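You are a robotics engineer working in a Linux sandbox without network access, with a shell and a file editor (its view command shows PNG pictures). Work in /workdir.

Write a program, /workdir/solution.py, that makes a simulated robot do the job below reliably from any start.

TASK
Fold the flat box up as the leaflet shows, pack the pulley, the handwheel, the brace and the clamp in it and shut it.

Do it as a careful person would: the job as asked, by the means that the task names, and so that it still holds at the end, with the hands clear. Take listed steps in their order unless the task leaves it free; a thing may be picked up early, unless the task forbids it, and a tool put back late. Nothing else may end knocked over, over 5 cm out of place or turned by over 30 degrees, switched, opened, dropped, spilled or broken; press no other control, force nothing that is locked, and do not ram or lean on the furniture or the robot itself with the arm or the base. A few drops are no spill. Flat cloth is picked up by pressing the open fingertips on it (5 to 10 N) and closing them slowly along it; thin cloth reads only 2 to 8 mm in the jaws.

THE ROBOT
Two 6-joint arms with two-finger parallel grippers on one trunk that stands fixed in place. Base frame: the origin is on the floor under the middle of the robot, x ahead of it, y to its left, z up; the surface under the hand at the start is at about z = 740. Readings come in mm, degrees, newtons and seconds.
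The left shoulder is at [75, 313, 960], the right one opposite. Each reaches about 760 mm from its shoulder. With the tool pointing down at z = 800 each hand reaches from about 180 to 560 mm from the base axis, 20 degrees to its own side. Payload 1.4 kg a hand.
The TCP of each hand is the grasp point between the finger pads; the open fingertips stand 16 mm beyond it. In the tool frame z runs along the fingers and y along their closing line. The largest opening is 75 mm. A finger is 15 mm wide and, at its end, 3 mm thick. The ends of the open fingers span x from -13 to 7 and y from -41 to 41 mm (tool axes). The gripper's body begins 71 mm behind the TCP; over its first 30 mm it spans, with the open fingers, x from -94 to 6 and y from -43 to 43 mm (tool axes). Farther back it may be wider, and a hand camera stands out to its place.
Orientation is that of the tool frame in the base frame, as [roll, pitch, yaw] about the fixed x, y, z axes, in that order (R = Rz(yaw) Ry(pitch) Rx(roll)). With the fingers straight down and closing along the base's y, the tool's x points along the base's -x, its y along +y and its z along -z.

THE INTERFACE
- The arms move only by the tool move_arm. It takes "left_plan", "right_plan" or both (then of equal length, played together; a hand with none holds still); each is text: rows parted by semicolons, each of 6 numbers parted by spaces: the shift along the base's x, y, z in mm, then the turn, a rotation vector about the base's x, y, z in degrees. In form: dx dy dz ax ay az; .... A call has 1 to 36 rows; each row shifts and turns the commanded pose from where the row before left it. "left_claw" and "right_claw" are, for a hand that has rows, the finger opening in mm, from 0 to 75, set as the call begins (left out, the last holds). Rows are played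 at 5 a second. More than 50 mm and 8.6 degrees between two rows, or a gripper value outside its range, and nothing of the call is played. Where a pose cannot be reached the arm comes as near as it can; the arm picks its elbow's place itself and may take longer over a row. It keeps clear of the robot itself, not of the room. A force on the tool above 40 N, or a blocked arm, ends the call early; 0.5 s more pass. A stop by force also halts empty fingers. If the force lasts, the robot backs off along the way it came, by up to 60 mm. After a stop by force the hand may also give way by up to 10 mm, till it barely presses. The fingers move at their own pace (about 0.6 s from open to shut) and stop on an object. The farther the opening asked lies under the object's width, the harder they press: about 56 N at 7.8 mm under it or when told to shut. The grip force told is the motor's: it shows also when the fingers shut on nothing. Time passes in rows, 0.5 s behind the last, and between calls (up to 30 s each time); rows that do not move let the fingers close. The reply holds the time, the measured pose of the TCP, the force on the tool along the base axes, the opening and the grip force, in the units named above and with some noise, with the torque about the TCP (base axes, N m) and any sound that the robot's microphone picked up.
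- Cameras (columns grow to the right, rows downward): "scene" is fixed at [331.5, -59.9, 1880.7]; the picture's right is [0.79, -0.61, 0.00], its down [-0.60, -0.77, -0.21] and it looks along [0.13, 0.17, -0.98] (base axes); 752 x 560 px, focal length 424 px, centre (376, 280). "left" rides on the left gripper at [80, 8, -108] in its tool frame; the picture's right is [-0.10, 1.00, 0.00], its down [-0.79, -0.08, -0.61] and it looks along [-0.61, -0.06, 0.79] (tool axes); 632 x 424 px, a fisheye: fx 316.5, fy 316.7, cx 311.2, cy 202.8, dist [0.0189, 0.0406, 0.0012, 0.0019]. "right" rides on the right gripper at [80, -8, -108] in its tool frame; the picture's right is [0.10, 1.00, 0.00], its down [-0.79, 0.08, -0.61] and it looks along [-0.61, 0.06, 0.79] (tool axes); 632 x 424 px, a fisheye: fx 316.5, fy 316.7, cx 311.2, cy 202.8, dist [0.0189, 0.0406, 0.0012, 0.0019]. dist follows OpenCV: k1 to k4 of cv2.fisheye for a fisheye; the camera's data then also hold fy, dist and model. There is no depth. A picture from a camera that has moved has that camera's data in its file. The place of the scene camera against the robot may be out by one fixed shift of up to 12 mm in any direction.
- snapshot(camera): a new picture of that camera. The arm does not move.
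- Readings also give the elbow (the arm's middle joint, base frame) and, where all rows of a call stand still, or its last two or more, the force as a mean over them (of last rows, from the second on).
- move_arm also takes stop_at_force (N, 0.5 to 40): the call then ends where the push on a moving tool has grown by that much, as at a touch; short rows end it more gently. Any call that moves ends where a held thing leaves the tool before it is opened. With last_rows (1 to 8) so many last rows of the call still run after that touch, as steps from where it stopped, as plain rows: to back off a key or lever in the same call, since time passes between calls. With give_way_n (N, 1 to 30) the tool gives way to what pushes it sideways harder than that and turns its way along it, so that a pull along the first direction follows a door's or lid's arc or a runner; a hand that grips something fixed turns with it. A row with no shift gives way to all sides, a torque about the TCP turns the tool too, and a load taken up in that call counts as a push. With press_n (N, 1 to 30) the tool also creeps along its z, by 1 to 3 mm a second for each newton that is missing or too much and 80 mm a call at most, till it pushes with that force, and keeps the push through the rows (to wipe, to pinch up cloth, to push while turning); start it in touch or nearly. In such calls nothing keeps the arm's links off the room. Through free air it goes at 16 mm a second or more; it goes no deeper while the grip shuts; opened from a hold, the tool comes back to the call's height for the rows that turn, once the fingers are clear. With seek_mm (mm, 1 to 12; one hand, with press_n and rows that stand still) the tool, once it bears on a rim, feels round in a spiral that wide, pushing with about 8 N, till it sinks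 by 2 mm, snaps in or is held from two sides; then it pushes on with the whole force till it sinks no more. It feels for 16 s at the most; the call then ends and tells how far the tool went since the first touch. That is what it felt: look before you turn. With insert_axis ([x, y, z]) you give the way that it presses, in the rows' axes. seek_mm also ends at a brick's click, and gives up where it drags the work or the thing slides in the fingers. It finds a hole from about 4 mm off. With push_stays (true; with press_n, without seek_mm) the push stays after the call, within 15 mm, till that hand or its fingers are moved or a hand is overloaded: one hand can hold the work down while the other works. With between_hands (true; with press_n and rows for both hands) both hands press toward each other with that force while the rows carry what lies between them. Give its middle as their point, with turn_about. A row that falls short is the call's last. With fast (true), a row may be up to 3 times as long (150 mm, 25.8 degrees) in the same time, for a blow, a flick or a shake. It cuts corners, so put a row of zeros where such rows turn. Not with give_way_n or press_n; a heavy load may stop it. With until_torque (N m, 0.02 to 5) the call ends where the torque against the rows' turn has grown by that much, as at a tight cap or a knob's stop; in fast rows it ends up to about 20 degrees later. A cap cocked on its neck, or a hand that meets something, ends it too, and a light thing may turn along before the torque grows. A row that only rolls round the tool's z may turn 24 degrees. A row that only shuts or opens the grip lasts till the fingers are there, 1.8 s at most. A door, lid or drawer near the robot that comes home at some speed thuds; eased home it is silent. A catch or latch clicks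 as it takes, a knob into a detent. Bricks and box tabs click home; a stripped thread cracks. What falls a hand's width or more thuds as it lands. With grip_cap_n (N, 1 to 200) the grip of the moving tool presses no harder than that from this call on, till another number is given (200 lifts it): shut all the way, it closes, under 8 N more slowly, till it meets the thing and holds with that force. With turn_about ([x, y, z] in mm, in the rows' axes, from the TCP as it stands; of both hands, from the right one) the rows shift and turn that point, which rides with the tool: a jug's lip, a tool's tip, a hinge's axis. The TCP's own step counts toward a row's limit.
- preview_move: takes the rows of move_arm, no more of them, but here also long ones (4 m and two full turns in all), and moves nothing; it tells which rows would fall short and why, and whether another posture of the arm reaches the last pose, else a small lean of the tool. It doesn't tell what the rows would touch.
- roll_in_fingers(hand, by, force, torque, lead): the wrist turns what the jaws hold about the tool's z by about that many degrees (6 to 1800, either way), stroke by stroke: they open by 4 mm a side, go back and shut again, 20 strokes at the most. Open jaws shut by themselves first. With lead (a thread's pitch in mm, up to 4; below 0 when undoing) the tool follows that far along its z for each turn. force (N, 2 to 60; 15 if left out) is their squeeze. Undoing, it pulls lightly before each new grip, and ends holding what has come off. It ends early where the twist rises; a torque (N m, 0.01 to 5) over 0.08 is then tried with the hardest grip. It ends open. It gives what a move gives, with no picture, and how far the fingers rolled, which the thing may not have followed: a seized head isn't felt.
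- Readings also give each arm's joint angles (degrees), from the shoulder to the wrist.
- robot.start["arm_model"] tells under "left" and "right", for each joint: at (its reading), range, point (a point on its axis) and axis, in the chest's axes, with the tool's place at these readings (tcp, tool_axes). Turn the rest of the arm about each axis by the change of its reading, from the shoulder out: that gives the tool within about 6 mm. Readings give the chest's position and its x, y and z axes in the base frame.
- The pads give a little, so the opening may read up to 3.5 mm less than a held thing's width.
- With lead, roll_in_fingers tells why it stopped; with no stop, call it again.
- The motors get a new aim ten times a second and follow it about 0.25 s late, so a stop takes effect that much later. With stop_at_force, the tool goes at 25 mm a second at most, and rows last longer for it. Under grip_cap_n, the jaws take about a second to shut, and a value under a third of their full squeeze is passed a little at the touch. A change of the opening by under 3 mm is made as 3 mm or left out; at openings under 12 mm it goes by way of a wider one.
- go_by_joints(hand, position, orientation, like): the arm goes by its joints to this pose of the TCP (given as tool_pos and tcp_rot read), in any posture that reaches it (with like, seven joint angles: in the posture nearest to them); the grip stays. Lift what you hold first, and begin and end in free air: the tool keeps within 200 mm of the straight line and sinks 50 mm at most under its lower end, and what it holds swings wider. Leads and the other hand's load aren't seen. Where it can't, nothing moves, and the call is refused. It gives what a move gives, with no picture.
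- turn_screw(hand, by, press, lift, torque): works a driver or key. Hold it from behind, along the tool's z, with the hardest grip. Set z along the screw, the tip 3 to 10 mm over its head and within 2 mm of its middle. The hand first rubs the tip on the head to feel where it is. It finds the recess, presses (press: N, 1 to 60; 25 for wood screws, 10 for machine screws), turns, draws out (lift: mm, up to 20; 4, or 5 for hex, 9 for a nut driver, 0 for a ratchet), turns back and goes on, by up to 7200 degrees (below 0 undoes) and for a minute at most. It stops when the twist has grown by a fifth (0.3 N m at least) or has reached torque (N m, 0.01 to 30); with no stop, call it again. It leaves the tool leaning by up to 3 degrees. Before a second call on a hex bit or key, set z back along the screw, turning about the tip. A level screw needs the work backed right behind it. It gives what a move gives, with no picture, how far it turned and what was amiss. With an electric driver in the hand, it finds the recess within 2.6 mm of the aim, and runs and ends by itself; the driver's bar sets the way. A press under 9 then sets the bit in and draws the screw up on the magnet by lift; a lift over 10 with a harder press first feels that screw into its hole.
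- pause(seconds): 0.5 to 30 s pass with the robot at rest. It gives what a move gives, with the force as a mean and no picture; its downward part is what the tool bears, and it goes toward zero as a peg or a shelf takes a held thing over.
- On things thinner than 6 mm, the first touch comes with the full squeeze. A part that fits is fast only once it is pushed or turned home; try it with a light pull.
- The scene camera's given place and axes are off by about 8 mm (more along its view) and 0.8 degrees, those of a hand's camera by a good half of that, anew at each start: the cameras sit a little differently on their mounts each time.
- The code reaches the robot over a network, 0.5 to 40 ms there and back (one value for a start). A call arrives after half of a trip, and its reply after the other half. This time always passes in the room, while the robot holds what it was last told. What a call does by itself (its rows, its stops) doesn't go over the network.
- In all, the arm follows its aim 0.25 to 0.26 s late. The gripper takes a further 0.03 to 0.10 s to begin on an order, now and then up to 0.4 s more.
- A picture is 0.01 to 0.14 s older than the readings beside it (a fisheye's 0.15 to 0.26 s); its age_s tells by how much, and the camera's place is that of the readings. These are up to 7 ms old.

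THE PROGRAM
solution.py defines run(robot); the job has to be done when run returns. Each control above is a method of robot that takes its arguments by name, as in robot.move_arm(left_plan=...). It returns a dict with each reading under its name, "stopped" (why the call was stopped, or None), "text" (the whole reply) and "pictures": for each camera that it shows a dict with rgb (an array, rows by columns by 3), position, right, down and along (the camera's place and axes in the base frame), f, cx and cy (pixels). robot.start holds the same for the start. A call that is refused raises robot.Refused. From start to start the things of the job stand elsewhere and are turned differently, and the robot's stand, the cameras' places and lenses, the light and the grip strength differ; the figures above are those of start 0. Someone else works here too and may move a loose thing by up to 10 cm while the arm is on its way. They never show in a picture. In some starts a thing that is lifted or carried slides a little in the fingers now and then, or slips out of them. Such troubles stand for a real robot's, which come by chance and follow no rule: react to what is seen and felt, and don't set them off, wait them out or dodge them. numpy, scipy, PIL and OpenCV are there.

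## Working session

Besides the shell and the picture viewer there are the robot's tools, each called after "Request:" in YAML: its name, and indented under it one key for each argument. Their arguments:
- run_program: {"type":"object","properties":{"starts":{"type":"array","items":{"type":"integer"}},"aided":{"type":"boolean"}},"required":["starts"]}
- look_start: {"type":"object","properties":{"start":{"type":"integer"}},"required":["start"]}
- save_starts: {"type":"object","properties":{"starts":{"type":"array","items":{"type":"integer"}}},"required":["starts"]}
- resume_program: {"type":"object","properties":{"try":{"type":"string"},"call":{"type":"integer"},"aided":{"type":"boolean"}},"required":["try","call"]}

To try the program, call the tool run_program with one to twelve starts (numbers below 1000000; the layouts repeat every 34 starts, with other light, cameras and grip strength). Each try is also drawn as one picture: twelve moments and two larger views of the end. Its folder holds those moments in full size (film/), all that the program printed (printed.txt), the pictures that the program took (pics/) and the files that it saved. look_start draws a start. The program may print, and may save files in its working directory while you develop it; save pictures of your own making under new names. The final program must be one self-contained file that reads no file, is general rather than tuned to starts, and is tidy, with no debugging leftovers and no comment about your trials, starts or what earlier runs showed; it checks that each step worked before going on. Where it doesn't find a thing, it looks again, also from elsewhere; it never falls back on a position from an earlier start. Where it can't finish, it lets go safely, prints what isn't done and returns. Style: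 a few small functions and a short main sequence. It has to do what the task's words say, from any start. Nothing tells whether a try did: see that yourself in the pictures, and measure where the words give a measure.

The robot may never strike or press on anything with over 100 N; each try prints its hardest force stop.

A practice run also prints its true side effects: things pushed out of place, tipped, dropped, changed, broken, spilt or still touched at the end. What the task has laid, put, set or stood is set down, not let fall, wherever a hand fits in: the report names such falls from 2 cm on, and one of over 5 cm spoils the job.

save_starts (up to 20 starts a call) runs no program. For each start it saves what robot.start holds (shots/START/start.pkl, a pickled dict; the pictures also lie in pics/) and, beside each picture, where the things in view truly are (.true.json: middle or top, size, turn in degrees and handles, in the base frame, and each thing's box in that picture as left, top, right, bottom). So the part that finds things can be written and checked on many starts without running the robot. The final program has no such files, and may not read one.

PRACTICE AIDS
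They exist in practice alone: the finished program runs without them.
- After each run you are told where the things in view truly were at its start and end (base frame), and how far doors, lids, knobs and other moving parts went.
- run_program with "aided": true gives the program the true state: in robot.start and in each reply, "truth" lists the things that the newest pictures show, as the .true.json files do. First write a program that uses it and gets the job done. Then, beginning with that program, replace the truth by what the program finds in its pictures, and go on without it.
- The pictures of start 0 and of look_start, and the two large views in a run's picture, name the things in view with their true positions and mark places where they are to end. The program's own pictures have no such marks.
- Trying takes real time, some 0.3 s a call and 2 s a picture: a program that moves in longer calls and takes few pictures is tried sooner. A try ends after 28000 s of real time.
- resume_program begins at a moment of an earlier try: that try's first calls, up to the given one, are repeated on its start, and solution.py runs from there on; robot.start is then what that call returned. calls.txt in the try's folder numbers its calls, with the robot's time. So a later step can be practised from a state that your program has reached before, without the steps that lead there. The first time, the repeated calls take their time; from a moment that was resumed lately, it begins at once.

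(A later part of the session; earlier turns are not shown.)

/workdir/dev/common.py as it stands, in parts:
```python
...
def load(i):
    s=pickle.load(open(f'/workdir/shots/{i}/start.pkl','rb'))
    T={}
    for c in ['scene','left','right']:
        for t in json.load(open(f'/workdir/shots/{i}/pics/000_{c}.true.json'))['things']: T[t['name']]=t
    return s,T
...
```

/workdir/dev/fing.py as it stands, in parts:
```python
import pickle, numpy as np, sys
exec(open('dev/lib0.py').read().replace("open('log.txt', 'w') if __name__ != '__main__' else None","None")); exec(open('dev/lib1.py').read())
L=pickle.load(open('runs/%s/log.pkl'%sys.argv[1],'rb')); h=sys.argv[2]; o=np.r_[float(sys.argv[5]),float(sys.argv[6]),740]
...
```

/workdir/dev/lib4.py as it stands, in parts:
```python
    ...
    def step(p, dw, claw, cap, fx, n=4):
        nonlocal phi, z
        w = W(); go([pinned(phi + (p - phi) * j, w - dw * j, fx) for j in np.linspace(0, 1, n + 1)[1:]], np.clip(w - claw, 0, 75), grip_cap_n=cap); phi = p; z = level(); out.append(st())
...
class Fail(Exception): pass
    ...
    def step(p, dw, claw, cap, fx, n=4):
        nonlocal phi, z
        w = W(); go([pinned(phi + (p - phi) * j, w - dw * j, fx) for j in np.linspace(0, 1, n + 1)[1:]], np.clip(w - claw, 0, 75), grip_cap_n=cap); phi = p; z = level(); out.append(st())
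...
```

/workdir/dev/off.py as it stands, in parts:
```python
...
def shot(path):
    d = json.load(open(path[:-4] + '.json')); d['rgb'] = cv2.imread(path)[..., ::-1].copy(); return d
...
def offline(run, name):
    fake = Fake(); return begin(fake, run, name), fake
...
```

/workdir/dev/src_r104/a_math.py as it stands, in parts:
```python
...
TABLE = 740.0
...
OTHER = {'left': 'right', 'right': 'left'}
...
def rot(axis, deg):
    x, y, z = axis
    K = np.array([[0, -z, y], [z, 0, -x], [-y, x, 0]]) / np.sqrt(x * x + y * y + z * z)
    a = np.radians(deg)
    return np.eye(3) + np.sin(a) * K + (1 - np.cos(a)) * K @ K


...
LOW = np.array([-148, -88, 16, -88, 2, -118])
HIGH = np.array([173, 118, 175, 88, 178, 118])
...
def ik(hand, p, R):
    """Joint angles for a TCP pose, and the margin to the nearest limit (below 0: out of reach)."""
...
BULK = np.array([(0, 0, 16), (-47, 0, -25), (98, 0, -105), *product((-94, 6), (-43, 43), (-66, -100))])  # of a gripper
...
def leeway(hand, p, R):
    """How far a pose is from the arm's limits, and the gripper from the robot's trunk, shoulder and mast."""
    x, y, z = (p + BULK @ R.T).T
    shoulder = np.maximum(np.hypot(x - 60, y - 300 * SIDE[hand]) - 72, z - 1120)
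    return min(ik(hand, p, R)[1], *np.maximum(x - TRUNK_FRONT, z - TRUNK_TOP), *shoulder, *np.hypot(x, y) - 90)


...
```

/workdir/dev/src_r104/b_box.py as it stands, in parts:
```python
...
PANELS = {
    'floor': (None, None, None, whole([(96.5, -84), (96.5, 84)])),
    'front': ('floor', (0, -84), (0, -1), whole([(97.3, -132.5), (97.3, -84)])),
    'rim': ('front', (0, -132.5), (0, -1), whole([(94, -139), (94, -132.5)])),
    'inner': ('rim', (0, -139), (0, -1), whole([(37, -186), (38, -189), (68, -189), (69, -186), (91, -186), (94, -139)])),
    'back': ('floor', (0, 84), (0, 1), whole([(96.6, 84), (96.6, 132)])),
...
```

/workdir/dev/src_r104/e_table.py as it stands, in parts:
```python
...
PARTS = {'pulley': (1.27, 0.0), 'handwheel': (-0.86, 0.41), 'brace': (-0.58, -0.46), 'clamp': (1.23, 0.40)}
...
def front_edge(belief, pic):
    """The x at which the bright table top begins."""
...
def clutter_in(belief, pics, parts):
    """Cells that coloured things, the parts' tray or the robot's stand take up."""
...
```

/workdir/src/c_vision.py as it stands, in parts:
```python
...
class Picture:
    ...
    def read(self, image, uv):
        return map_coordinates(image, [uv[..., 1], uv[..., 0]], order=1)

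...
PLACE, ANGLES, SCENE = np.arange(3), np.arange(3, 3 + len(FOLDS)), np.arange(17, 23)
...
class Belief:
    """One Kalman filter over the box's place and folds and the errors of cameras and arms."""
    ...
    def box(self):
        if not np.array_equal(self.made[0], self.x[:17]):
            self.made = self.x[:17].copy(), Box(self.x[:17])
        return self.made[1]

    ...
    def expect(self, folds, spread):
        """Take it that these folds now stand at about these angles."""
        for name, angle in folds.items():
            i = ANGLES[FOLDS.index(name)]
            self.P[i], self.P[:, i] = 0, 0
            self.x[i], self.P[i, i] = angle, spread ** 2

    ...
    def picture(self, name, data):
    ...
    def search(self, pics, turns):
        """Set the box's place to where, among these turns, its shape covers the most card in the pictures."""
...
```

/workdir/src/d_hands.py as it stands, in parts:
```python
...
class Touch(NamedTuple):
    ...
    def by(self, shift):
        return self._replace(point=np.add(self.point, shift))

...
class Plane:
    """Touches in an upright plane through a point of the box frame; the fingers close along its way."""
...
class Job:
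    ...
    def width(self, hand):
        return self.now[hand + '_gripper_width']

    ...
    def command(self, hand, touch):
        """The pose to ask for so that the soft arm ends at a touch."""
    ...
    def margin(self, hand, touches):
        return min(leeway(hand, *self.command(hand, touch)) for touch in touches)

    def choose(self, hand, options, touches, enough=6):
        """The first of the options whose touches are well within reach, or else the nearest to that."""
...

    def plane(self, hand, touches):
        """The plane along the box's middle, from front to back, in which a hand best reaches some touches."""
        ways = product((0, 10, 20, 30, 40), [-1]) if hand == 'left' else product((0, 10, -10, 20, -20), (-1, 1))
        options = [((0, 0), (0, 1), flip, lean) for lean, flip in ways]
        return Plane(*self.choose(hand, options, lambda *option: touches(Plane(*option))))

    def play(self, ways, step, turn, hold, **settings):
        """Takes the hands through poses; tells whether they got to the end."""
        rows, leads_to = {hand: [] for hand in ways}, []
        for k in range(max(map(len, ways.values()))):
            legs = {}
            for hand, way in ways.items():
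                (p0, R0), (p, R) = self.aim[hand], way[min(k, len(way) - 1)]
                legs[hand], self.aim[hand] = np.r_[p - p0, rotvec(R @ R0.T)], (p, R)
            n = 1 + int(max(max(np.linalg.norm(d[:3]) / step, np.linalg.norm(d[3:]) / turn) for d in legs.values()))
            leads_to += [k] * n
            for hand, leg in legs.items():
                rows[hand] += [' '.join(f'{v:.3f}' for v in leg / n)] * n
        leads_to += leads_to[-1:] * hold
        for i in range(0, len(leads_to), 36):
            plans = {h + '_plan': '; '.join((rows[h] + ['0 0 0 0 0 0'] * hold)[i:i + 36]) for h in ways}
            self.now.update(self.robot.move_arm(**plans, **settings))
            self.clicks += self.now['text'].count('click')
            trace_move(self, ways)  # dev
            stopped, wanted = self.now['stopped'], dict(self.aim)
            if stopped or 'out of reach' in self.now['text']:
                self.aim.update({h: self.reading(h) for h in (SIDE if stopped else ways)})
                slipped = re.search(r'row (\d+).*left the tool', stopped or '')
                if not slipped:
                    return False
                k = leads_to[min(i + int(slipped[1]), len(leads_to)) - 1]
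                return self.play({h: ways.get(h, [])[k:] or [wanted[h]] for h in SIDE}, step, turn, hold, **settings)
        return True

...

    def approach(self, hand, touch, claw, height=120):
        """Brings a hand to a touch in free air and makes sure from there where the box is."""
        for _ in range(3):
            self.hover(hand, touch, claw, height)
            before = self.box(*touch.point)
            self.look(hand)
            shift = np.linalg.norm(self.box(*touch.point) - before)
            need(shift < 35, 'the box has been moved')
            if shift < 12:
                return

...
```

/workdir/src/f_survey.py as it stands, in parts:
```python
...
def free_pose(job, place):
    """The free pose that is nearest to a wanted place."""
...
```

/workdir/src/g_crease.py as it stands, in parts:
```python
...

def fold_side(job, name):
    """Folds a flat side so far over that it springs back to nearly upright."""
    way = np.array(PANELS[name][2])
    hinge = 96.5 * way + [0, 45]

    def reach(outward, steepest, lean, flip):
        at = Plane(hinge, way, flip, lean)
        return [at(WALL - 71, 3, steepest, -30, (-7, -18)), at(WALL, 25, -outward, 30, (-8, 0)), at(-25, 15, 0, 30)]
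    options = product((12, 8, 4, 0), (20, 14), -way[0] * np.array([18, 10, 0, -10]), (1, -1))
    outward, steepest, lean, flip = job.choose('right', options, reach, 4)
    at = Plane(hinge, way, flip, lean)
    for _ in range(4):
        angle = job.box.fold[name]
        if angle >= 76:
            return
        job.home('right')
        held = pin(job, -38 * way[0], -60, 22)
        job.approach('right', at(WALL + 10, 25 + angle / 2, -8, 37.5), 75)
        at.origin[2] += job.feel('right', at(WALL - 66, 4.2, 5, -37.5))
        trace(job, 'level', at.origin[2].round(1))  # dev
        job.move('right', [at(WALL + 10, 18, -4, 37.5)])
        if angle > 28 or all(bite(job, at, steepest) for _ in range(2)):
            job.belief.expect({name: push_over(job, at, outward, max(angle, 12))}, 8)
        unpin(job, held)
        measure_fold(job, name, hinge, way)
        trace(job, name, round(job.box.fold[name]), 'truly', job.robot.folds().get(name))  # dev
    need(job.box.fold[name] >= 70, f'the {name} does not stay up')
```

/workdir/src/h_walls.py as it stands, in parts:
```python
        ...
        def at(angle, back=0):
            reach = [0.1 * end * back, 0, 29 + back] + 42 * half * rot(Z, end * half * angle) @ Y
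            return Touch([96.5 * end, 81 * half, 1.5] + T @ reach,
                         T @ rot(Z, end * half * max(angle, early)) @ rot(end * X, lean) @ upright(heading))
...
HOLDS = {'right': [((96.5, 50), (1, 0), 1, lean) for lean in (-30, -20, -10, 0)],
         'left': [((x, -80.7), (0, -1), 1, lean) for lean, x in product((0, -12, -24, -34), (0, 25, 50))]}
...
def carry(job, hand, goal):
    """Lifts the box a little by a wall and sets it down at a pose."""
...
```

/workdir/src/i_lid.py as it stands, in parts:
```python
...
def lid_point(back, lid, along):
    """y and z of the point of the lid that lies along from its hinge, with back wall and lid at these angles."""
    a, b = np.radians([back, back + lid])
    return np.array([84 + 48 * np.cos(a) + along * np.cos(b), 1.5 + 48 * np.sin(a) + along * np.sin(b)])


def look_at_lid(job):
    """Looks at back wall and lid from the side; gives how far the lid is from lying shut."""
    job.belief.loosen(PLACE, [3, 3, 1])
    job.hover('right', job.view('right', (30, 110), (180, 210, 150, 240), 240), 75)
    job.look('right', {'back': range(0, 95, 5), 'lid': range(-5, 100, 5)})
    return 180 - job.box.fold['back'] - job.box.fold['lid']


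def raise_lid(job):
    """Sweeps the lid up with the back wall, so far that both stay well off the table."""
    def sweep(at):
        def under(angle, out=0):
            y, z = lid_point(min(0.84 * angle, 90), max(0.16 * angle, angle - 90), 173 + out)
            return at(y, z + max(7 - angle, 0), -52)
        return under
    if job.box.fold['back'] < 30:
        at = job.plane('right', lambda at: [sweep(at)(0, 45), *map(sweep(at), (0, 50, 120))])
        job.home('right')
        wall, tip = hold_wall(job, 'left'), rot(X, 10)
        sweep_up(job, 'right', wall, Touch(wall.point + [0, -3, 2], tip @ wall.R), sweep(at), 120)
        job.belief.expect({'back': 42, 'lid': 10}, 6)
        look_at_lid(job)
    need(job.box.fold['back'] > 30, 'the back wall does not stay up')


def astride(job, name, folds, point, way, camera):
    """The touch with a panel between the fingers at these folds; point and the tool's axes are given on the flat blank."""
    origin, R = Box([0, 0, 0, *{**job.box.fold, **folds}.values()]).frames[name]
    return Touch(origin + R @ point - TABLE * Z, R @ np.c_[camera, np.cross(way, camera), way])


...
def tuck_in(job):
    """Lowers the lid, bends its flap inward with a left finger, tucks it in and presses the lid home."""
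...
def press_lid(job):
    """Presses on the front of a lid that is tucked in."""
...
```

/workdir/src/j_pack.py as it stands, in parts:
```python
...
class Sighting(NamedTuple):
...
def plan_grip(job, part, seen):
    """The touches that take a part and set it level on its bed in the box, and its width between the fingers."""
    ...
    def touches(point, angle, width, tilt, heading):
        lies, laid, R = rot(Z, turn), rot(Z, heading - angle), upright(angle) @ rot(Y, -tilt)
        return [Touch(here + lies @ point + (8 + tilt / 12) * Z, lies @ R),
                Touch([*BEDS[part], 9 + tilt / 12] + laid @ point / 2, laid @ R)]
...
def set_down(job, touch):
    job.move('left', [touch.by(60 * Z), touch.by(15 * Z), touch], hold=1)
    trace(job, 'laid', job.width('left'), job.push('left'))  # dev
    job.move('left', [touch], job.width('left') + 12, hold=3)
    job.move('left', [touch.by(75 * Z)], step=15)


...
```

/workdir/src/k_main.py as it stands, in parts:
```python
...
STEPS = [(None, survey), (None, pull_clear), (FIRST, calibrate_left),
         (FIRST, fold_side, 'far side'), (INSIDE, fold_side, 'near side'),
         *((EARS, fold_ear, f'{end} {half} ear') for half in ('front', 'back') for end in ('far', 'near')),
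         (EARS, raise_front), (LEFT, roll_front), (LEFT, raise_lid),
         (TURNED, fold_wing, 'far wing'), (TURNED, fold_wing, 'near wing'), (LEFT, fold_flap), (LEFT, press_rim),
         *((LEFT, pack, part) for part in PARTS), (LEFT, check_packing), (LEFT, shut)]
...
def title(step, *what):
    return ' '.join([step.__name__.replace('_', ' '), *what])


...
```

```bash
cd /workdir; for f in sum stops places off w7; do echo "#### $f"; cat dev/$f.py; done; ls runs | tail -15; ls runs/105_start60; nproc
```

```text
#### sum
import sys, glob, re, ast
# summary of runs: python3 dev/sum.py 094 [more]
for pat in sys.argv[1:]:
  for d in sorted(glob.glob('/workdir/runs/%s*' % pat)):
    try: L = open(d + '/log.txt').read().split('\n')
    except Exception: print(d, 'no log'); continue
    last = [l for l in L if '==' in l][-1:] or ['']
    t = re.search(r't=(\d+)', last[0]); F = re.search(r'\{.*\}', last[0])
    F = ' '.join('%s=%d' % (''.join(w[0] for w in k.split()) if ' ' in k else k, v) for k, v in ast.literal_eval(F[0]).items()) if F else ''
    print(d.split('/')[-1], 'DONE' if any('ALL DONE' in l for l in L) else 'NOT DONE', t and t[1], F)
    for i, l in enumerate(L):
        if re.search('MISHAP|FAILED|STOP', l): print('    ', l[:170])
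        if 'CRASH' in l: print('\n'.join(L[i:][-5:]))
#### stops
exec(open('/workdir/dev/off.py').read())
for d in sorted(sum((glob.glob(f'runs/{p}_start*') for p in sys.argv[1:]),[])):
    try: log=pickle.load(open(d+'/log.pkl','rb'))
    except: continue
    ns={int(l.split()[0]):l for l in open(d+'/log.txt') if "robot's body" in l}
    seen=set()
    for n,fn,h,q,qa,F,tip in log:
        if n in ns and ('right hand' in ns[n])==(h=='right') and fn not in seen:
            seen.add(fn)
            p,R=fk(h,q); B=p+BULK@R.T; w=p-R@WRIST_TO_TCP; base=np.array([60,300*SIDE[h]])
            dist=np.linalg.norm(B[:,:2]-base,axis=1); k=dist.argmin(); tr=np.maximum(B[:,0]-TRUNK_FRONT,B[:,2]-TRUNK_TOP)
            print(d[5:],n,fn,h[0],'q',q.round().astype(int),'tcp',p.round().astype(int),'wrist',w.round().astype(int),'r',round(np.linalg.norm(w[:2]-base)),'base',round(dist[k]),k,B[k].round().astype(int),'trunk',round(tr.min()),tr.argmin())
#### places
exec(open('/workdir/dev/off.py').read())
trace_choice=lambda *a:0
states={'FIRST':'pull clear','INSIDE':'fold side far side','EARS':'fold side near side','LEFT':'raise front','TURNED':'raise lid'}
jobs={k:offline('104_start17',v)[0] for k,v in states.items()}
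for s in range(34):
    d=shot(f'shots/{s}/pics/000_scene.png'); b=Belief(); pic=b.picture('scene',d)
    j=json.load(open(f'shots/{s}/pics/000_scene.true.json')); j=j if isinstance(j,list) else j['things']
    for f in glob.glob(f'shots/{s}/pics/000_[lr]*.true.json'):
        k=json.load(open(f)); j+=k if isinstance(k,list) else k['things']
    T={t['name']:t for t in j}
    parts={p:np.array(T[p]['centre'][:2]) for p in PARTS if p in T}
    if len(parts)<3: print(s,'parts?',list(parts)); continue
    edge=front_edge(b,pic); out=[]
    for k,job in jobs.items():
        job.belief.x[17:]=0; job.parts=parts; job.edge=edge; job.room=np.inf
        pic2=b.picture('scene',d)
        clutter=clutter_in(b,[pic2],parts)
        room = cv2.distanceTransform(1 - clutter, cv2.DIST_L2, 5) - cv2.distanceTransform(clutter, cv2.DIST_L2, 5)
        job.room=4*room
        out.append('%s %d %d'%(k[0],*free_pose(job,globals()[k])[:2]))
    print('%2d'%s,'edge',int(edge),'tray',np.mean(list(parts.values()),0).round().astype(int),' | '.join(out))
#### off
"""offline helpers: exec'd after the sources"""
import glob, json, pickle, os, sys
os.chdir('/tmp')
for f in sorted(glob.glob('/workdir/src/*.py')): exec(open(f).read())
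exec(open('/workdir/dev/tail.py').read())
os.chdir('/workdir')
_LOG = _V = sys.stdout
def shot(path):
    d = json.load(open(path[:-4] + '.json')); d['rgb'] = cv2.imread(path)[..., ::-1].copy(); return d
class Fake:
    Refused = Exception; start = {}
    def snapshot(s, camera): return {'pictures': {camera: shot(s.path)}}
def offline(run, name):
    fake = Fake(); return begin(fake, run, name), fake
def overlay(job, pic, name='view/o.jpg'):
    im = np.ascontiguousarray(pic.data['rgb'][..., ::-1]); im = cv2.resize(im, None, fx=2, fy=2)
    for u, v in job.belief.project(pic, job.box.rims()[0]): cv2.circle(im, (int(2 * u + 1), int(2 * v + 1)), 1, (0, 0, 255), -1)
    cv2.imwrite(name, im); return im
#### w7
exec(open('/workdir/dev/off.py').read())
job,fake=offline('100_start1','raise lid')
trace_choice=lambda *a:0
job.belief.x[17:]=0
def wing(name):
    end = np.sign(PANELS[name][1][0])
    def swing(tilt, rise):
        def at(angle, back=0):
            folds = {name: angle, 'back': job.box.fold['back'] + rise * min(angle / 93, 1)}
            return astride(job, name, folds, [119.5 * end, 253 + back, 0], -R @ Y, -end * R @ X)
        R = rot(Z, -end * tilt)
        return at
    f=lambda *o: [swing(*o)(0, 52), swing(*o)(93,52), *map(swing(*o), np.linspace(0, 155, 6))]
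    return max((round(job.margin('right',f(*o))),o) for o in product((30, 20, 45, 10, 0), (0, 20, 40)))
def hold():
    return max(round(job.margin('left',[Plane(*pl)(x, z, 0) for x, z in ((10, 80), (10, 18), (0, 18))])) for pl in HOLDS['left'])
print(job.box.fold['back'],job.box.fold['lid'])
for y in (-80,-170,-220):
  for yaw in (120,132,145):
    out=[]
    for x in (410,440,470,500):
        job.belief.x[:3]=x,y,yaw
        f,n=wing('far wing'),wing('near wing')
        out.append('%d: h%d f%d n%d%s'%(x,hold(),f[0],n[0],n[1]))
    print(y,yaw,' | '.join(out))
104_start22
104_start24
104_start3
104_start5
104_start8
105_start35
105_start37
105_start40
105_start43
105_start44
105_start48
105_start52
105_start56
105_start60
105_start67
calls.txt
cp_failed.pkl
cp_pull_clear.pkl
cp_survey.pkl
film
film.png
log.pkl
log.txt
map.png
moves.txt
pics
printed.txt
solution.py
2
```

```bash
cd /workdir; time python3 dev/places.py 2>&1 | tail -40
```

```text
 0 edge 268 tray [549 148] F 343 -200 | I 446 -200 | E 368 -220 | L 368 -80 | T 453 -80
 1 edge 248 tray [439  56] F 343 -224 | I 431 -248 | E 363 -268 | L 358 -144 | T 450 -184
 2 edge 208 tray [335 186] F 343 -200 | I 411 -200 | E 363 -220 | L 358 -80 | T 455 -80
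 3 edge 192 tray [324 233] F 345 -200 | I 410 -200 | E 367 -204 | L 362 -80 | T 450 -80
 4 edge 204 tray [341 167] F 345 -200 | I 412 -200 | E 364 -220 | L 359 -80 | T 455 -80
 5 edge 236 tray [412 289] F 346 -200 | I 414 -200 | E 366 -220 | L 361 -80 | T 455 -80
 6 edge 284 tray [472 164] F 344 -200 | I 462 -200 | E 384 -220 | L 384 -80 | T 454 -88
 7 edge 188 tray [423 202] F 345 -200 | I 411 -200 | E 363 -220 | L 358 -80 | T 455 -80
 8 edge 200 tray [477  47] F 345 -224 | I 403 -248 | E 360 -260 | L 360 -144 | T 440 -176
 9 edge 236 tray [470  40] F 346 -256 | I 414 -256 | E 346 -260 | L 361 -160 | T 470 -176
10 edge 212 tray [432 124] F 347 -200 | I 410 -200 | E 362 -228 | L 362 -96 | T 460 -104
11 edge 260 tray [512 178] F 345 -200 | I 438 -200 | E 365 -220 | L 360 -80 | T 455 -80
12 edge 184 tray [472 290] F 345 -200 | I 412 -200 | E 365 -220 | L 359 -80 | T 455 -80
13 edge 236 tray [554 150] F 346 -200 | I 414 -200 | E 366 -220 | L 361 -80 | T 455 -80
14 edge 196 tray [466 130] F 345 -200 | I 409 -200 | E 366 -220 | L 361 -80 | T 455 -96
15 edge 196 tray [511 211] F 345 -200 | I 409 -200 | E 366 -220 | L 361 -80 | T 455 -80
16 edge 192 tray [444 224] F 345 -192 | I 410 -192 | E 362 -196 | L 362 -80 | T 455 -80
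17 edge 204 tray [368 138] F 345 -200 | I 412 -200 | E 364 -220 | L 359 -80 | T 455 -88
18 edge 252 tray [401  12] F 337 -288 | I 430 -296 | E 352 -316 | L 362 -192 | T 475 -200
19 edge 196 tray [496 284] F 345 -200 | I 409 -200 | E 366 -220 | L 361 -80 | T 455 -80
20 edge 232 tray [540 163] F 347 -200 | I 410 -200 | E 367 -220 | L 362 -80 | T 455 -80
21 edge 196 tray [368 135] F 345 -200 | I 409 -200 | E 366 -228 | L 361 -80 | T 455 -80
22 edge 200 tray [318  85] F 345 -208 | I 408 -200 | E 365 -252 | L 365 -112 | T 460 -88
23 edge 220 tray [380 246] F 345 -184 | I 408 -176 | E 365 -180 | L 360 -72 | T 455 -80
24 edge 296 tray [594 175] F 356 -200 | I 474 -200 | E 396 -220 | L 396 -80 | T 456 -80
25 edge 180 tray [471 345] F 345 -184 | I 408 -184 | E 365 -188 | L 360 -80 | T 455 -80
26 edge 260 tray [538 271] F 345 -200 | I 438 -200 | E 365 -220 | L 360 -80 | T 455 -80
27 edge 192 tray [470 142] F 345 -200 | I 410 -200 | E 367 -220 | L 362 -80 | T 455 -96
28 edge 196 tray [460 180] F 345 -200 | I 409 -200 | E 366 -220 | L 361 -80 | T 455 -80
29 edge 200 tray [356 142] F 345 -200 | I 408 -200 | E 365 -220 | L 360 -80 | T 455 -80
30 edge 200 tray [495 173] F 345 -200 | I 408 -200 | E 365 -220 | L 360 -80 | T 455 -80
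31 edge 200 tray [374 227] F 345 -200 | I 408 -200 | E 365 -220 | L 360 -80 | T 455 -80
32 edge 256 tray [420 193] F 346 -200 | I 434 -200 | E 366 -220 | L 361 -80 | T 455 -80
33 edge 196 tray [293 135] F 345 -200 | I 409 -200 | E 366 -220 | L 361 -80 | T 455 -80
real	0m21.422s
user	0m16.968s
sys	0m0.431s
```

```bash
cd /workdir; cat > dev/mkplaces.py <<'EOF'
exec(open('/workdir/dev/off.py').read())
out={}
for s in range(34):
    d=shot(f'shots/{s}/pics/000_scene.png'); b=Belief(); pic=b.picture('scene',d)
    j=json.load(open(f'shots/{s}/pics/000_scene.true.json')); j=j if isinstance(j,list) else j['things']
    for f in glob.glob(f'shots/{s}/pics/000_[lr]*.true.json'):
        k=json.load(open(f)); j+=k if isinstance(k,list) else k['things']
    T={t['name']:t for t in j}
    parts={p:np.array(T[p]['centre'][:2]) for p in PARTS if p in T}
    clutter=clutter_in(b,[pic],parts)
    room = cv2.distanceTransform(1 - clutter, cv2.DIST_L2, 5) - cv2.distanceTransform(clutter, cv2.DIST_L2, 5)
    out[s]=(front_edge(b,pic),parts,4*room)
pickle.dump(out,open('dev/layouts.pkl','wb'))
EOF
python3 dev/mkplaces.py
cat > dev/dry.py <<'EOF'
"""dry run: least leeway per step; python3 dev/dry.py 'layouts' 'step regex' [offsets]"""
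exec(open('/workdir/dev/off.py').read())
import copy
trace = trace_look = trace_move = lambda *a: 0
chosen = []
def trace_choice(job, hand, best):
    name = sys._getframe(2).f_code.co_name
    if name != 'view': chosen.append((name, [v if isinstance(v, str) else np.round(v).astype(int).tolist() for v in best[1]]))
need = lambda *a: 0
LAY = pickle.load(open('/workdir/dev/layouts.pkl', 'rb'))
class Dry(Job):
    def note(self, hand, pose):
        f = sys._getframe(2)
        while f.f_code.co_name in ('move', 'fly', 'hover', 'home', 'approach', '<listcomp>'): f = f.f_back
        m = leeway(hand, *pose); k = (f.f_code.co_name, hand[0])
        if m < self.notes.get(k, (99,))[0]:
            q, mi = ik(hand, *pose); why = 'body' if mi > m + 1e-6 else 'far' if min((q - LOW).min(), (HIGH - q).min()) > mi + 1e-6 else 'q%d' % (np.minimum(q - LOW, HIGH - q).argmin() + 1)
            self.notes[k] = m, why, f.f_lineno
        self.aim[hand] = pose
    def move(self, hand, touches, claw=None, cap=200, step=10, turn=8, hold=0, other=None):
        for t in touches: self.note(hand, self.command(hand, t))
        for t in other or []: self.note(OTHER[hand], self.command(OTHER[hand], t))
        if claw is not None: self.now[hand + '_gripper_width'] = max(claw, 3)
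        return True
    def fly(self, hand, pose, claw=None, height=120): self.note(hand, pose)
    def home(self, *a): pass
    def reading(self, hand): return self.aim[hand]
    def look(self, *a): pass
    def wait(self, s): pass
    def feel(self, *a): return 0
    def grip(self, hand): return 5
    def push(self, hand): return np.array([0, 0, -21.])
def dry(state, layout):
    job = offline('104_start17', state)[0]; job.__class__ = Dry; job.belief.x[17:] = 0; job.notes = {}
    job.edge, job.parts, job.room = LAY[layout]; job.places = {}
    job.robot.changes = lambda: ''; chosen.clear()
    return job
NAMES = [title(*s[1:]) for s in STEPS]
def fold_side_once(job, name):
    global measure_fold
    measure_fold0 = measure_fold
    def measure_fold(job, name, *a): job.belief.expect({name: 82}, 1); measure_fold0(job, name, *a)
    fold_side(job, name); measure_fold = measure_fold0
def lay_only(job, part):
    for turn in (0, 40, 80): 
        take, lay, w = plan_grip(job, part, Sighting(1, part, job.parts[part], turn)); job.move('left', [take, take.by(55 * Z)]); set_down(job, lay)
def shut_once(job): look_at_lid(job); tuck_in(job); press_lid(job)
def show(job, limit): return ' '.join('%s/%s %d%s' % (*k, v[0], v[1]) for k, v in job.notes.items() if v[0] < limit)
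def place_of(place, layout):
    i = [s[0] for s in STEPS].index(place); return free_pose(dry(NAMES[i - 1], layout), place)
def step_at(i, layout, pose, folds={}):
    place, step, *what = STEPS[i]
    job = dry(NAMES[i - 1], layout); job.belief.x[PLACE] = pose; job.belief.expect(folds, 1)
    {'fold_side': fold_side_once, 'pack': lay_only, 'shut': shut_once}.get(step.__name__, step)(job, *what)
    return job
if __name__ == '__main__' and len(sys.argv) > 2:
    offs = eval(sys.argv[3]) if len(sys.argv) > 3 else [(0, 0, 0)]
    for layout in eval(sys.argv[1]):
        P = {p: place_of(p, layout) for p in {s[0] for s in STEPS} if p}
        print('layout', layout)
        for i, (place, step, *what) in enumerate(STEPS):
            if i < 3 or step is check_packing or not re.search(sys.argv[2], NAMES[i]): continue
            for off in offs:
                job = step_at(i, layout, P[place] + off)
                if show(job, 2): print('   ', NAMES[i], (P[place] + off).round().astype(int), show(job, 2))
                if STEPS[i - 1][0] != place and i > 10:
                    job = dry(NAMES[i - 1], layout); job.belief.x[PLACE] = P[STEPS[i - 1][0]] + off
                    carry(job, 'left' if job.box.fold['inner'] > 80 else 'right', P[place])
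                    if show(job, 2): print('    carry before', NAMES[i], (P[STEPS[i - 1][0]] + off).round().astype(int), P[place].round().astype(int), show(job, 2))
EOF
time python3 dev/dry.py '[17,1,9,18,6,24]' .
```

```text
layout 17Traceback (most recent call last):
  File "/workdir/dev/dry.py", line 64, in <module>
    job = step_at(i, layout, P[place] + off)
  File "/workdir/dev/dry.py", line 53, in step_at
    job = dry(NAMES[i - 1], layout); job.belief.x[PLACE] = pose; job.belief.expect(folds, 1)
  File "/workdir/dev/dry.py", line 34, in dry
    job = offline('104_start17', state)[0]; job.__class__ = Dry; job.belief.x[17:] = 0; job.notes = {}
          ~~~~~~~^^^^^^^^^^^^^^^^^^^^^^
  File "<string>", line 14, in offline
  File "<string>", line 52, in begin
FileNotFoundError: [Errno 2] No such file or directory: '/workdir/runs/104_start17/cp_check_packing.pkl'

real	0m4.525s
user	0m3.959s
sys	0m0.128s
```

```bash
cd /workdir; ls runs/104_start17/*.pkl runs/105_start37/*.pkl | xargs -n1 basename | tr '\n' ' '; sed -i "s/offline('104_start17', state)/offline('105_start37', state)/" dev/dry.py; time python3 dev/dry.py '[17,1,9,18,6,24]' .
```

```text
cp_calibrate_left.pkl cp_fold_ear_far_back_ear.pkl cp_fold_ear_far_front_ear.pkl cp_fold_ear_near_back_ear.pkl cp_fold_ear_near_front_ear.pkl cp_fold_flap.pkl cp_fold_side_far_side.pkl cp_fold_side_near_side.pkl cp_fold_wing_far_wing.pkl cp_fold_wing_near_wing.pkl cp_pack_brace.pkl cp_pack_clamp.pkl cp_pack_handwheel.pkl cp_pack_pulley.pkl cp_press_rim.pkl cp_pull_clear.pkl cp_raise_front.pkl cp_raise_lid.pkl cp_roll_front.pkl cp_shut.pkl cp_survey.pkl log.pkl cp_calibrate_left.pkl cp_check_packing.pkl cp_fold_ear_far_back_ear.pkl cp_fold_ear_far_front_ear.pkl cp_fold_ear_near_back_ear.pkl cp_fold_ear_near_front_ear.pkl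 cp_fold_flap.pkl cp_fold_side_far_side.pkl cp_fold_side_near_side.pkl cp_fold_wing_far_wing.pkl cp_fold_wing_near_wing.pkl cp_pack_brace.pkl cp_pack_clamp.pkl cp_pack_handwheel.pkl cp_pack_pulley.pkl cp_press_rim.pkl cp_pull_clear.pkl cp_raise_front.pkl cp_raise_lid.pkl cp_roll_front.pkl cp_shut.pkl cp_survey.pkl log.pkl layout 17
layout 1
layout 9
    raise lid [ 361 -160  180] sweep_up/r 0q4
    carry before fold wing far wing [ 361 -160  180] [ 470 -176  119] hold_wall/l -3body carry/l -3body
    carry before fold flap [ 470 -176  119] [ 361 -160  180] carry/l -3body let_wall_go/l -3body
layout 18
    raise lid [ 362 -192  180] sweep_up/r -11q4 let_wall_go/l -2q3
    fold wing far wing [ 475 -200  116] hold_wall/l -16far let_wall_go/l -8far
    carry before fold wing far wing [ 362 -192  180] [ 475 -200  116] hold_wall/l -2body carry/l -2body let_wall_go/l -8far
    fold wing near wing [ 475 -200  116] hold_wall/l -16far let_wall_go/l -8far
    fold flap [ 362 -192  180] let_wall_go/l -2q3
    carry before fold flap [ 475 -200  116] [ 362 -192  180] hold_wall/l -16far carry/l -2body let_wall_go/l -2body
    shut [ 362 -192  180] lower_lid/r 1q4
layout 6
layout 24
real	0m30.081s
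user	0m29.281s
sys	0m0.231s
```

```bash
cd /workdir; (time python3 dev/dry.py '[17,1,24]' . '[(12,-25,6),(12,-25,-6),(-12,25,6),(-12,25,-6),(12,25,0),(-12,-25,0)]') 2>&1 | cut -c1-200
```

```text
layout 17
    raise lid [ 371 -105  174] sweep_up/r -1q4
    raise lid [371 -55 180] sweep_up/r 0q4
    fold wing near wing [443 -63 124] bend_on_lid/r -2body
layout 1
    raise lid [ 370 -169  186] sweep_up/r -24q4
    raise lid [ 346 -169  180] sweep_up/r -1q4
    fold wing far wing [ 462 -209  112] hold_wall/l -33far let_wall_go/l -23far
    carry before fold wing far wing [ 346 -119  186] [ 450 -184  118] hold_wall/l -2body carry/l -1body
    fold wing near wing [ 462 -209  112] hold_wall/l -33far let_wall_go/l -23far
    carry before fold flap [ 462 -209  124] [ 358 -144  180] carry/l -6body let_wall_go/l -6body
    carry before fold flap [ 462 -209  112] [ 358 -144  180] hold_wall/l -33far carry/l -6body let_wall_go/l -6body
    carry before fold flap [ 438 -209  118] [ 358 -144  180] hold_wall/l -2far
    shut [ 370 -169  186] lower_lid/r -2q4
layout 24
    fold ear far front ear [ 408 -245  174] bend/r -1q4
    fold ear far front ear [ 384 -195  174] bend/r 1q6
    fold ear far front ear [ 408 -195  180] fold_ear/r -10far bend/r -22far
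    raise lid [ 408 -105  186] sweep_up/r 0q4
    raise lid [384 -55 186] sweep_up/r 1q4
    raise lid [ 384 -105  180] sweep_up/r 0q4
    fold wing near wing [444 -55 125] bend_on_lid/r -2body

real	1m16.962s
user	1m14.616s
sys	0m0.249s
```

```bash
cd /workdir; cat > dev/d1.py <<'EOF'
import sys; sys.argv=sys.argv[:1]
exec(open('/workdir/dev/dry.py').read())
for y in (-80,-150,-195):
  for x in (345,362,390):
    for yaw in (180,173,166):
        out=[]
        for name in ('roll front','raise lid','fold flap','shut'):
            job=step_at(NAMES.index(name),18,np.array([x,y,yaw]))
            out.append(show(job,3))
        print(x,y,yaw,' | '.join(out))
EOF
time python3 dev/d1.py
```

```text
345 -80 180  |  |  | 
345 -80 173  |  |  | 
345 -80 166  | sweep_up/r -3q4 | bend/r 2q4 | 
362 -80 180  |  |  | 
362 -80 173  |  |  | 
362 -80 166  |  | bend/r 2q4 | 
390 -80 180  |  |  | 
390 -80 173  |  | bend/r 1q4 | 
390 -80 166  |  |  | 
345 -150 180  |  |  | 
345 -150 173  | sweep_up/r 1q4 |  | 
345 -150 166  | sweep_up/r -7q4 |  | 
362 -150 180  | sweep_up/r 2q4 |  | 
362 -150 173  | sweep_up/r 1q4 |  | 
362 -150 166  | sweep_up/r -8q4 |  | 
390 -150 180  | sweep_up/r 0q4 |  | 
390 -150 173  | sweep_up/r 0q4 |  | 
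390 -150 166  | sweep_up/r -1q4 |  | 
345 -195 180  | sweep_up/r -10q4 |  | lower_lid/r 1q4
345 -195 173  | sweep_up/r -9q4 let_wall_go/l -2far | let_wall_go/l -2far | 
345 -195 166  | sweep_up/r -16q4 |  | 
362 -195 180  | sweep_up/r -13q4 let_wall_go/l -8far | let_wall_go/l -8far | lower_lid/r 0q4
362 -195 173  | sweep_up/r 1q4 |  | 
362 -195 166  | sweep_up/r -9q4 let_wall_go/l -2q3 | let_wall_go/l -2q3 | 
390 -195 180  | sweep_up/r -23q4 let_wall_go/l -8far | let_wall_go/l -8far | lower_lid/r -1q4
390 -195 173  | sweep_up/r 0q4 |  | 
390 -195 166  | sweep_up/r 0q4 |  | press_lid/l -9far
real	0m9.886s
user	0m9.960s
sys	0m0.084s
```

```bash
cd /workdir; cat > dev/d1.py <<'EOF'
import sys; sys.argv=sys.argv[:1]
exec(open('/workdir/dev/dry.py').read())
job=dry('roll front',18)
def sweep(at):
    def under(angle, out=0):
        y, z = lid_point(min(0.84 * angle, 90), max(0.16 * angle, angle - 90), 173 + out)
        return at(y, z + max(7 - angle, 0), -52)
    return under
for pose in ((362,-80,180),(362,-150,180),(362,-195,180),(362,-195,173),(375,-215,184)):
    job.belief.x[:3]=pose; print(pose)
    for flip in (-1,1):
        out=[]
        for lean in range(-40,41,10):
            u=sweep(Plane((0,0),(0,1),flip,lean)); T=[u(0,45),u(36,35),*map(u,range(0,121,15))]
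            low=min(((p+BULK[1:]@R.T)[:,2]-TABLE).min() for p,R in [job.command('right',t) for t in T])
            out.append('%d: %d (%d)'%(lean,job.margin('right',T),low))
        print('  flip',flip,' | '.join(out))
EOF
time python3 dev/d1.py; grep -h "choose plane" runs/10[45]*/moves.txt | awk '{print $3,$4,$5,$6,$7,$8,$9,$10}' | sort | uniq -c
```

```text
(362, -80, 180)
  flip -1 -40: -123 (-40) | -30: -70 (-18) | -20: -30 (1) | -10: -14 (13) | 0: -3 (24) | 10: 7 (23) | 20: 20 (20) | 30: 30 (15) | 40: 25 (10)
  flip 1 -40: -41 (10) | -30: -44 (15) | -20: -57 (20) | -10: -59 (23) | 0: -54 (24) | 10: -53 (13) | 20: -60 (1) | 30: -57 (-11) | 40: -56 (-24)
(362, -150, 180)
  flip -1 -40: -225 (-51) | -30: -184 (-29) | -20: -134 (-9) | -10: -75 (8) | 0: -25 (24) | 10: -7 (23) | 20: 4 (20) | 30: 17 (15) | 40: 23 (10)
  flip 1 -40: -128 (0) | -30: -67 (10) | -20: -39 (20) | -10: -50 (23) | 0: -58 (24) | 10: -59 (13) | 20: -56 (1) | 30: -50 (-11) | 40: -56 (-24)
(362, -195, 180)
  flip -1 -40: -301 (-59) | -30: -266 (-36) | -20: -223 (-16) | -10: -171 (2) | 0: -111 (18) | 10: -43 (21) | 20: -7 (20) | 30: 6 (15) | 40: 20 (10)
  flip 1 -40: -219 (-7) | -30: -163 (4) | -20: -101 (13) | -10: -38 (21) | 0: -49 (24) | 10: -60 (13) | 20: -61 (1) | 30: -53 (-11) | 40: -52 (-24)
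(362, -195, 173)
  flip -1 -40: -203 (-49) | -30: -164 (-27) | -20: -117 (-8) | -10: -62 (9) | 0: -24 (24) | 10: -8 (23) | 20: 2 (20) | 30: 3 (15) | 40: -1 (10)
  flip 1 -40: -112 (0) | -30: -54 (11) | -20: -37 (20) | -10: -48 (23) | 0: -61 (24) | 10: -59 (13) | 20: -50 (1) | 30: -57 (-11) | 40: -58 (-24)
(375, -215, 184)
  flip -1 -40: -420 (-70) | -30: -389 (-46) | -20: -349 (-24) | -10: -301 (-4) | 0: -244 (11) | 10: -179 (14) | 20: -105 (15) | 30: -24 (14) | 40: 10 (10)
  flip 1 -40: -346 (-16) | -30: -293 (-3) | -20: -234 (6) | -10: -167 (13) | 0: -95 (18) | 10: -48 (12) | 20: -60 (1) | 30: -61 (-11) | 40: -58 (-24)
     10 plane l [[0, 0], [0, 1], -1, 0]
      2 plane l [[0, 0], [0, 1], -1, 10]
      1 plane l [[0, 0], [0, 1], -1, 20]
      2 plane r [[0, 0], [0, 1], -1, 0]
      8 plane r [[0, 0], [0, 1], -1, 10]
      7 plane r [[0, 0], [0, 1], -1, 20]
real	0m1.524s
user	0m1.646s
sys	0m0.067s
```

```bash
cd /workdir; python3 - <<'EOF'
import re
p='src/d_hands.py'; s=open(p).read()
old=s[s.index("    def plane(self"):s.index("    def play(")]
new='''    def plane(self, hand, touches):
        """The plane along the box's middle, from front to back, leaned so that a hand reaches some touches."""
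        options = [((0, 0), (0, 1), -1, lean) for lean in (0, 10, 20, 30, 40)]
        return Plane(*self.choose(hand, options, lambda *option: touches(Plane(*option))))

'''
open(p,'w').write(s.replace(old,new))
p='src/i_lid.py'; s=open(p).read()
s=s.replace("*map(sweep(at), (0, 50, 120))])","*map(sweep(at), range(0, 121, 20))])")
open(p,'w').write(s)
EOF
cat > dev/d1.py <<'EOF'
import sys; sys.argv=sys.argv[:1]
exec(open('/workdir/dev/dry.py').read())
job=dry('raise lid',18)
def wing(name):
    end = np.sign(PANELS[name][1][0])
    def swing(tilt, rise):
        def at(angle, back=0):
            folds = {name: angle, 'back': job.box.fold['back'] + rise * min(angle / 93, 1)}
            return astride(job, name, folds, [119.5 * end, 253 + back, 0], -R @ Y, -end * R @ X)
        R = rot(Z, -end * tilt)
        return at
    f=lambda *o: [swing(*o)(0, 52), swing(*o)(93,35), *map(swing(*o), np.linspace(0, 155, 6))]
    return max((round(job.margin('right',f(*o))),o) for o in product((30, 20, 45, 10, 0), (0, 20, 40)))
def hold(planes):
    return max((round(job.margin('left',[Plane(*pl)(x, z, 0) for x, z in ((10, 80), (10, 18), (0, 18))])),pl[2:]) for pl in planes)
SIDEH=[((96.5,-20),(1,0),flip,lean) for flip in (1,-1) for lean in (0,-15,15)]
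print(job.box.fold['back'],job.box.fold['lid'])
for y in (-80,-176,-200):
  for yaw in (105,116,125,131,140):
    out=[]
    for x in (420,440,460,480,500):
        job.belief.x[:3]=x,y,yaw
        f,n=wing('far wing'),wing('near wing')
        out.append('%d: h%d s%d f%d n%d'%(x,hold(HOLDS['left'])[0],hold(SIDEH)[0],f[0],n[0]))
    print(y,yaw,' | '.join(out))
EOF
time python3 dev/d1.py
```

```text
42.992019522234415 13.621237968655658
-80 105 420: h56 s40 f26 n-2 | 440: h51 s37 f26 n17 | 460: h37 s35 f27 n28 | 480: h19 s31 f31 n31 | 500: h1 s27 f34 n33
-80 116 420: h65 s38 f31 n-17 | 440: h62 s36 f33 n-9 | 460: h58 s34 f35 n10 | 480: h49 s31 f35 n20 | 500: h34 s27 f37 n35
-80 125 420: h71 s36 f29 n3 | 440: h69 s34 f30 n14 | 460: h66 s32 f30 n26 | 480: h61 s29 f34 n27 | 500: h53 s26 f38 n33
-80 131 420: h71 s34 f27 n19 | 440: h72 s32 f29 n24 | 460: h69 s30 f31 n25 | 480: h66 s28 f30 n27 | 500: h60 s26 f29 n27
-80 140 420: h73 s34 f21 n18 | 440: h72 s31 f20 n17 | 460: h73 s29 f19 n17 | 480: h71 s26 f18 n18 | 500: h68 s22 f15 n19
-176 105 420: h22 s23 f22 n-7 | 440: h6 s11 f26 n10 | 460: h-29 s4 f29 n24 | 480: h-78 s3 f32 n29 | 500: h-128 s1 f35 n35
-176 116 420: h49 s22 f29 n19 | 440: h36 s20 f28 n20 | 460: h20 s18 f28 n27 | 480: h4 s14 f28 n27 | 500: h-36 s2 f32 n27
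-176 125 420: h59 s19 f22 n1 | 440: h52 s17 f22 n10 | 460: h42 s11 f22 n19 | 480: h26 s1 f21 n19 | 500: h10 s-31 f21 n20
-176 131 420: h64 s19 f17 n-17 | 440: h58 s14 f16 n-3 | 460: h51 s7 f14 n10 | 480: h39 s-16 f14 n13 | 500: h24 s-54 f14 n13
-176 140 420: h69 s25 f9 n-27 | 440: h64 s22 f8 n-13 | 460: h58 s17 f8 n-1 | 480: h51 s3 f7 n4 | 500: h40 s-40 f3 n7
-200 105 420: h8 s10 f22 n7 | 440: h-23 s8 f28 n21 | 460: h-70 s6 f29 n28 | 480: h-118 s4 f30 n29 | 500: h-166 s-18 f33 n35
-200 116 420: h36 s20 f28 n10 | 440: h21 s15 f28 n20 | 460: h6 s5 f27 n25 | 480: h-28 s-18 f28 n27 | 500: h-76 s-52 f29 n27
-200 125 420: h52 s12 f18 n-11 | 440: h42 s2 f17 n-1 | 460: h27 s-28 f17 n10 | 480: h12 s-59 f17 n15 | 500: h-10 s-91 f17 n16
-200 131 420: h57 s13 f15 n-19 | 440: h51 s2 f15 n-16 | 460: h39 s-33 f13 n4 | 480: h24 s-71 f11 n10 | 500: h9 s-109 f10 n11
-200 140 420: h63 s23 f4 n-33 | 440: h57 s18 f4 n-20 | 460: h51 s4 f4 n-15 | 480: h40 s-35 f4 n-5 | 500: h25 s-82 f1 n2
real	0m17.304s
user	0m17.448s
sys	0m0.052s
```

```bash
cd /workdir; python3 dev/stops.py 104 105 2>&1 | cut -c1-220; grep -h "choose bend_on_lid" runs/10[45]*/moves.txt | awk '{$1=""; print}' | sort | uniq -c | sort -k1nr | head -30; grep -h "robot's body" runs/105*/log.txt | cut -c1-250 | head
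```

```text
104_start0 330 bend r q [ 85 -11 151  25 129 -42] tcp [ 204 -125  883] wrist [  76 -110  997] r 191 base 140 2 [ 179 -225  983] trunk 22 5
104_start1 318 bend r q [ 84 -24 158  30 129 -35] tcp [ 198 -165  883] wrist [  75 -150 1002] r 151 base 109 2 [ 165 -272  973] trunk 31 5
104_start13 337 bend r q [ 81  -7 151  19 131 -53] tcp [ 225 -112  884] wrist [ 91 -99 991] r 204 base 164 10 [ 137 -155  931] trunk 14 5
104_start22 455 bend r q [ 83  -8 151  19 132 -48] tcp [ 219 -116  884] wrist [  84 -102  989] r 200 base 156 2 [ 190 -214  985] trunk 15 5
104_start8 28 stroke r q [ 11 -13 141  52  91  19] tcp [ 206 -260  873] wrist [ 249 -265 1040] r 192 base 73 2 [ 109 -245  977] trunk 40 0
104_start8 318 bend r q [ 78 -24 158  29 124 -39] tcp [ 206 -172  877] wrist [  92 -151 1004] r 152 base 112 10 [ 117 -204  930] trunk 30 1
105_start35 276 hold_wall l q [ 63  33 101  30 122  58] tcp [302 -50 823] wrist [243 -56 984] r 401 base 359 10 [240 -10 903] trunk -4 2
105_start43 15 stroke r q [ 11  13 151  18  90 -47] tcp [ 229 -301  758] wrist [ 259 -263  923] r 203 base 133 9 [ 192 -282  825] trunk 14 2
105_start43 17 drag r q [  9 -11 142  54  86 -17] tcp [ 189 -282  868] wrist [ 245 -270 1031] r 187 base 60 2 [ 112 -330  979] trunk 22 0
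105_start43 277 hold_wall l q [ 64  36  96  31 121  57] tcp [301 -76 824] wrist [242 -78 985] r 419 base 379 10 [240 -33 903] trunk -5 2
105_start48 304 bend r q [ 82 -14 154  24 129 -42] tcp [ 210 -139  881] wrist [  84 -120  997] r 181 base 136 2 [ 181 -239  979] trunk 22 5
105_start56 324 bend r q [ 82 -12 155  19 131 -51] tcp [ 219 -127  883] wrist [  86 -116  991] r 185 base 147 10 [ 131 -171  929] trunk 15 5
105_start60 45 stroke r q [-21  11 132  62  79  14] tcp [ 199 -307  864] wrist [ 281 -386  992] r 237 base 101 2 [ 161 -289 1001] trunk 28 0
105_start67 341 bend r q [ 92 -23 159  17 128 -49] tcp [ 183 -107  891] wrist [  56 -135 1003] r 165 base 137 10 [ 105 -171  931] trunk 26 0
      3  choose bend_on_lid r [-15, 1] 16
      3  choose bend_on_lid r [30, 0] 12
      2  choose bend_on_lid r [-15, 1] 11
      2  choose bend_on_lid r [-15, 1] 17
      2  choose bend_on_lid r [-15, 1] 9
      2  choose bend_on_lid r [20, 0] 15
      2  choose bend_on_lid r [20, 0] 16
      2  choose bend_on_lid r [30, 0] 11
      2  choose bend_on_lid r [30, 0] 14
      2  choose bend_on_lid r [30, 0] 9
      1  choose bend_on_lid r [-15, 1] 12
      1  choose bend_on_lid r [-15, 1] 14
      1  choose bend_on_lid r [-15, 1] 18
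      1  choose bend_on_lid r [-15, 1] 19
      1  choose bend_on_lid r [10, 0] 6
      1  choose bend_on_lid r [10, 20] 14
      1  choose bend_on_lid r [10, 20] 8
      1  choose bend_on_lid r [20, 0] 10
      1  choose bend_on_lid r [20, 0] 11
      1  choose bend_on_lid r [20, 0] 13
      1  choose bend_on_lid r [20, 0] 14
      1  choose bend_on_lid r [20, 0] 18
      1  choose bend_on_lid r [20, 0] 9
      1  choose bend_on_lid r [30, 0] 10
      1  choose bend_on_lid r [30, 0] 13
      1  choose bend_on_lid r [30, 0] 15
      1  choose bend_on_lid r [30, 0] 18
276 hold_wall STOP  ["left hand out of reach, approached as far as the arm can: row 2 (row 2: the arm would meet the robot's body; s"]
277 hold_wall STOP  ["left hand out of reach, approached as far as the arm can: row 1 (row 1: the arm would meet the robot's body; s"]
283 hold_wall STOP  ["left hand out of reach, approached as far as the arm can: row 1 (row 1: the arm would meet the robot's body; s"]
284 hold_wall STOP  ["left hand out of reach, approached as far as the arm can: row 1 (row 1: the arm would meet the robot's body; s"]
290 hold_wall STOP  ["left hand out of reach, approached as far as the arm can: row 2 (row 2: the arm would meet the robot's body; s"]
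291 hold_wall STOP  ["left hand out of reach, approached as far as the arm can: row 1 (row 1: the arm would meet the robot's body; s"]
297 hold_wall STOP  ["left hand out of reach, approached as far as the arm can: row 1 (row 1: the arm would meet the robot's body; s"]
298 hold_wall STOP  ["left hand out of reach, approached as far as the arm can: row 1 (row 1: the arm would meet the robot's body; s"]
304 hold_wall STOP  ["left hand out of reach, approached as far as the arm can: row 2 (row 2: the arm would meet the robot's body; s"]
305 hold_wall STOP  ["left hand out of reach, approached as far as the arm can: row 1 (row 1: the arm would meet the robot's body; s"]
```

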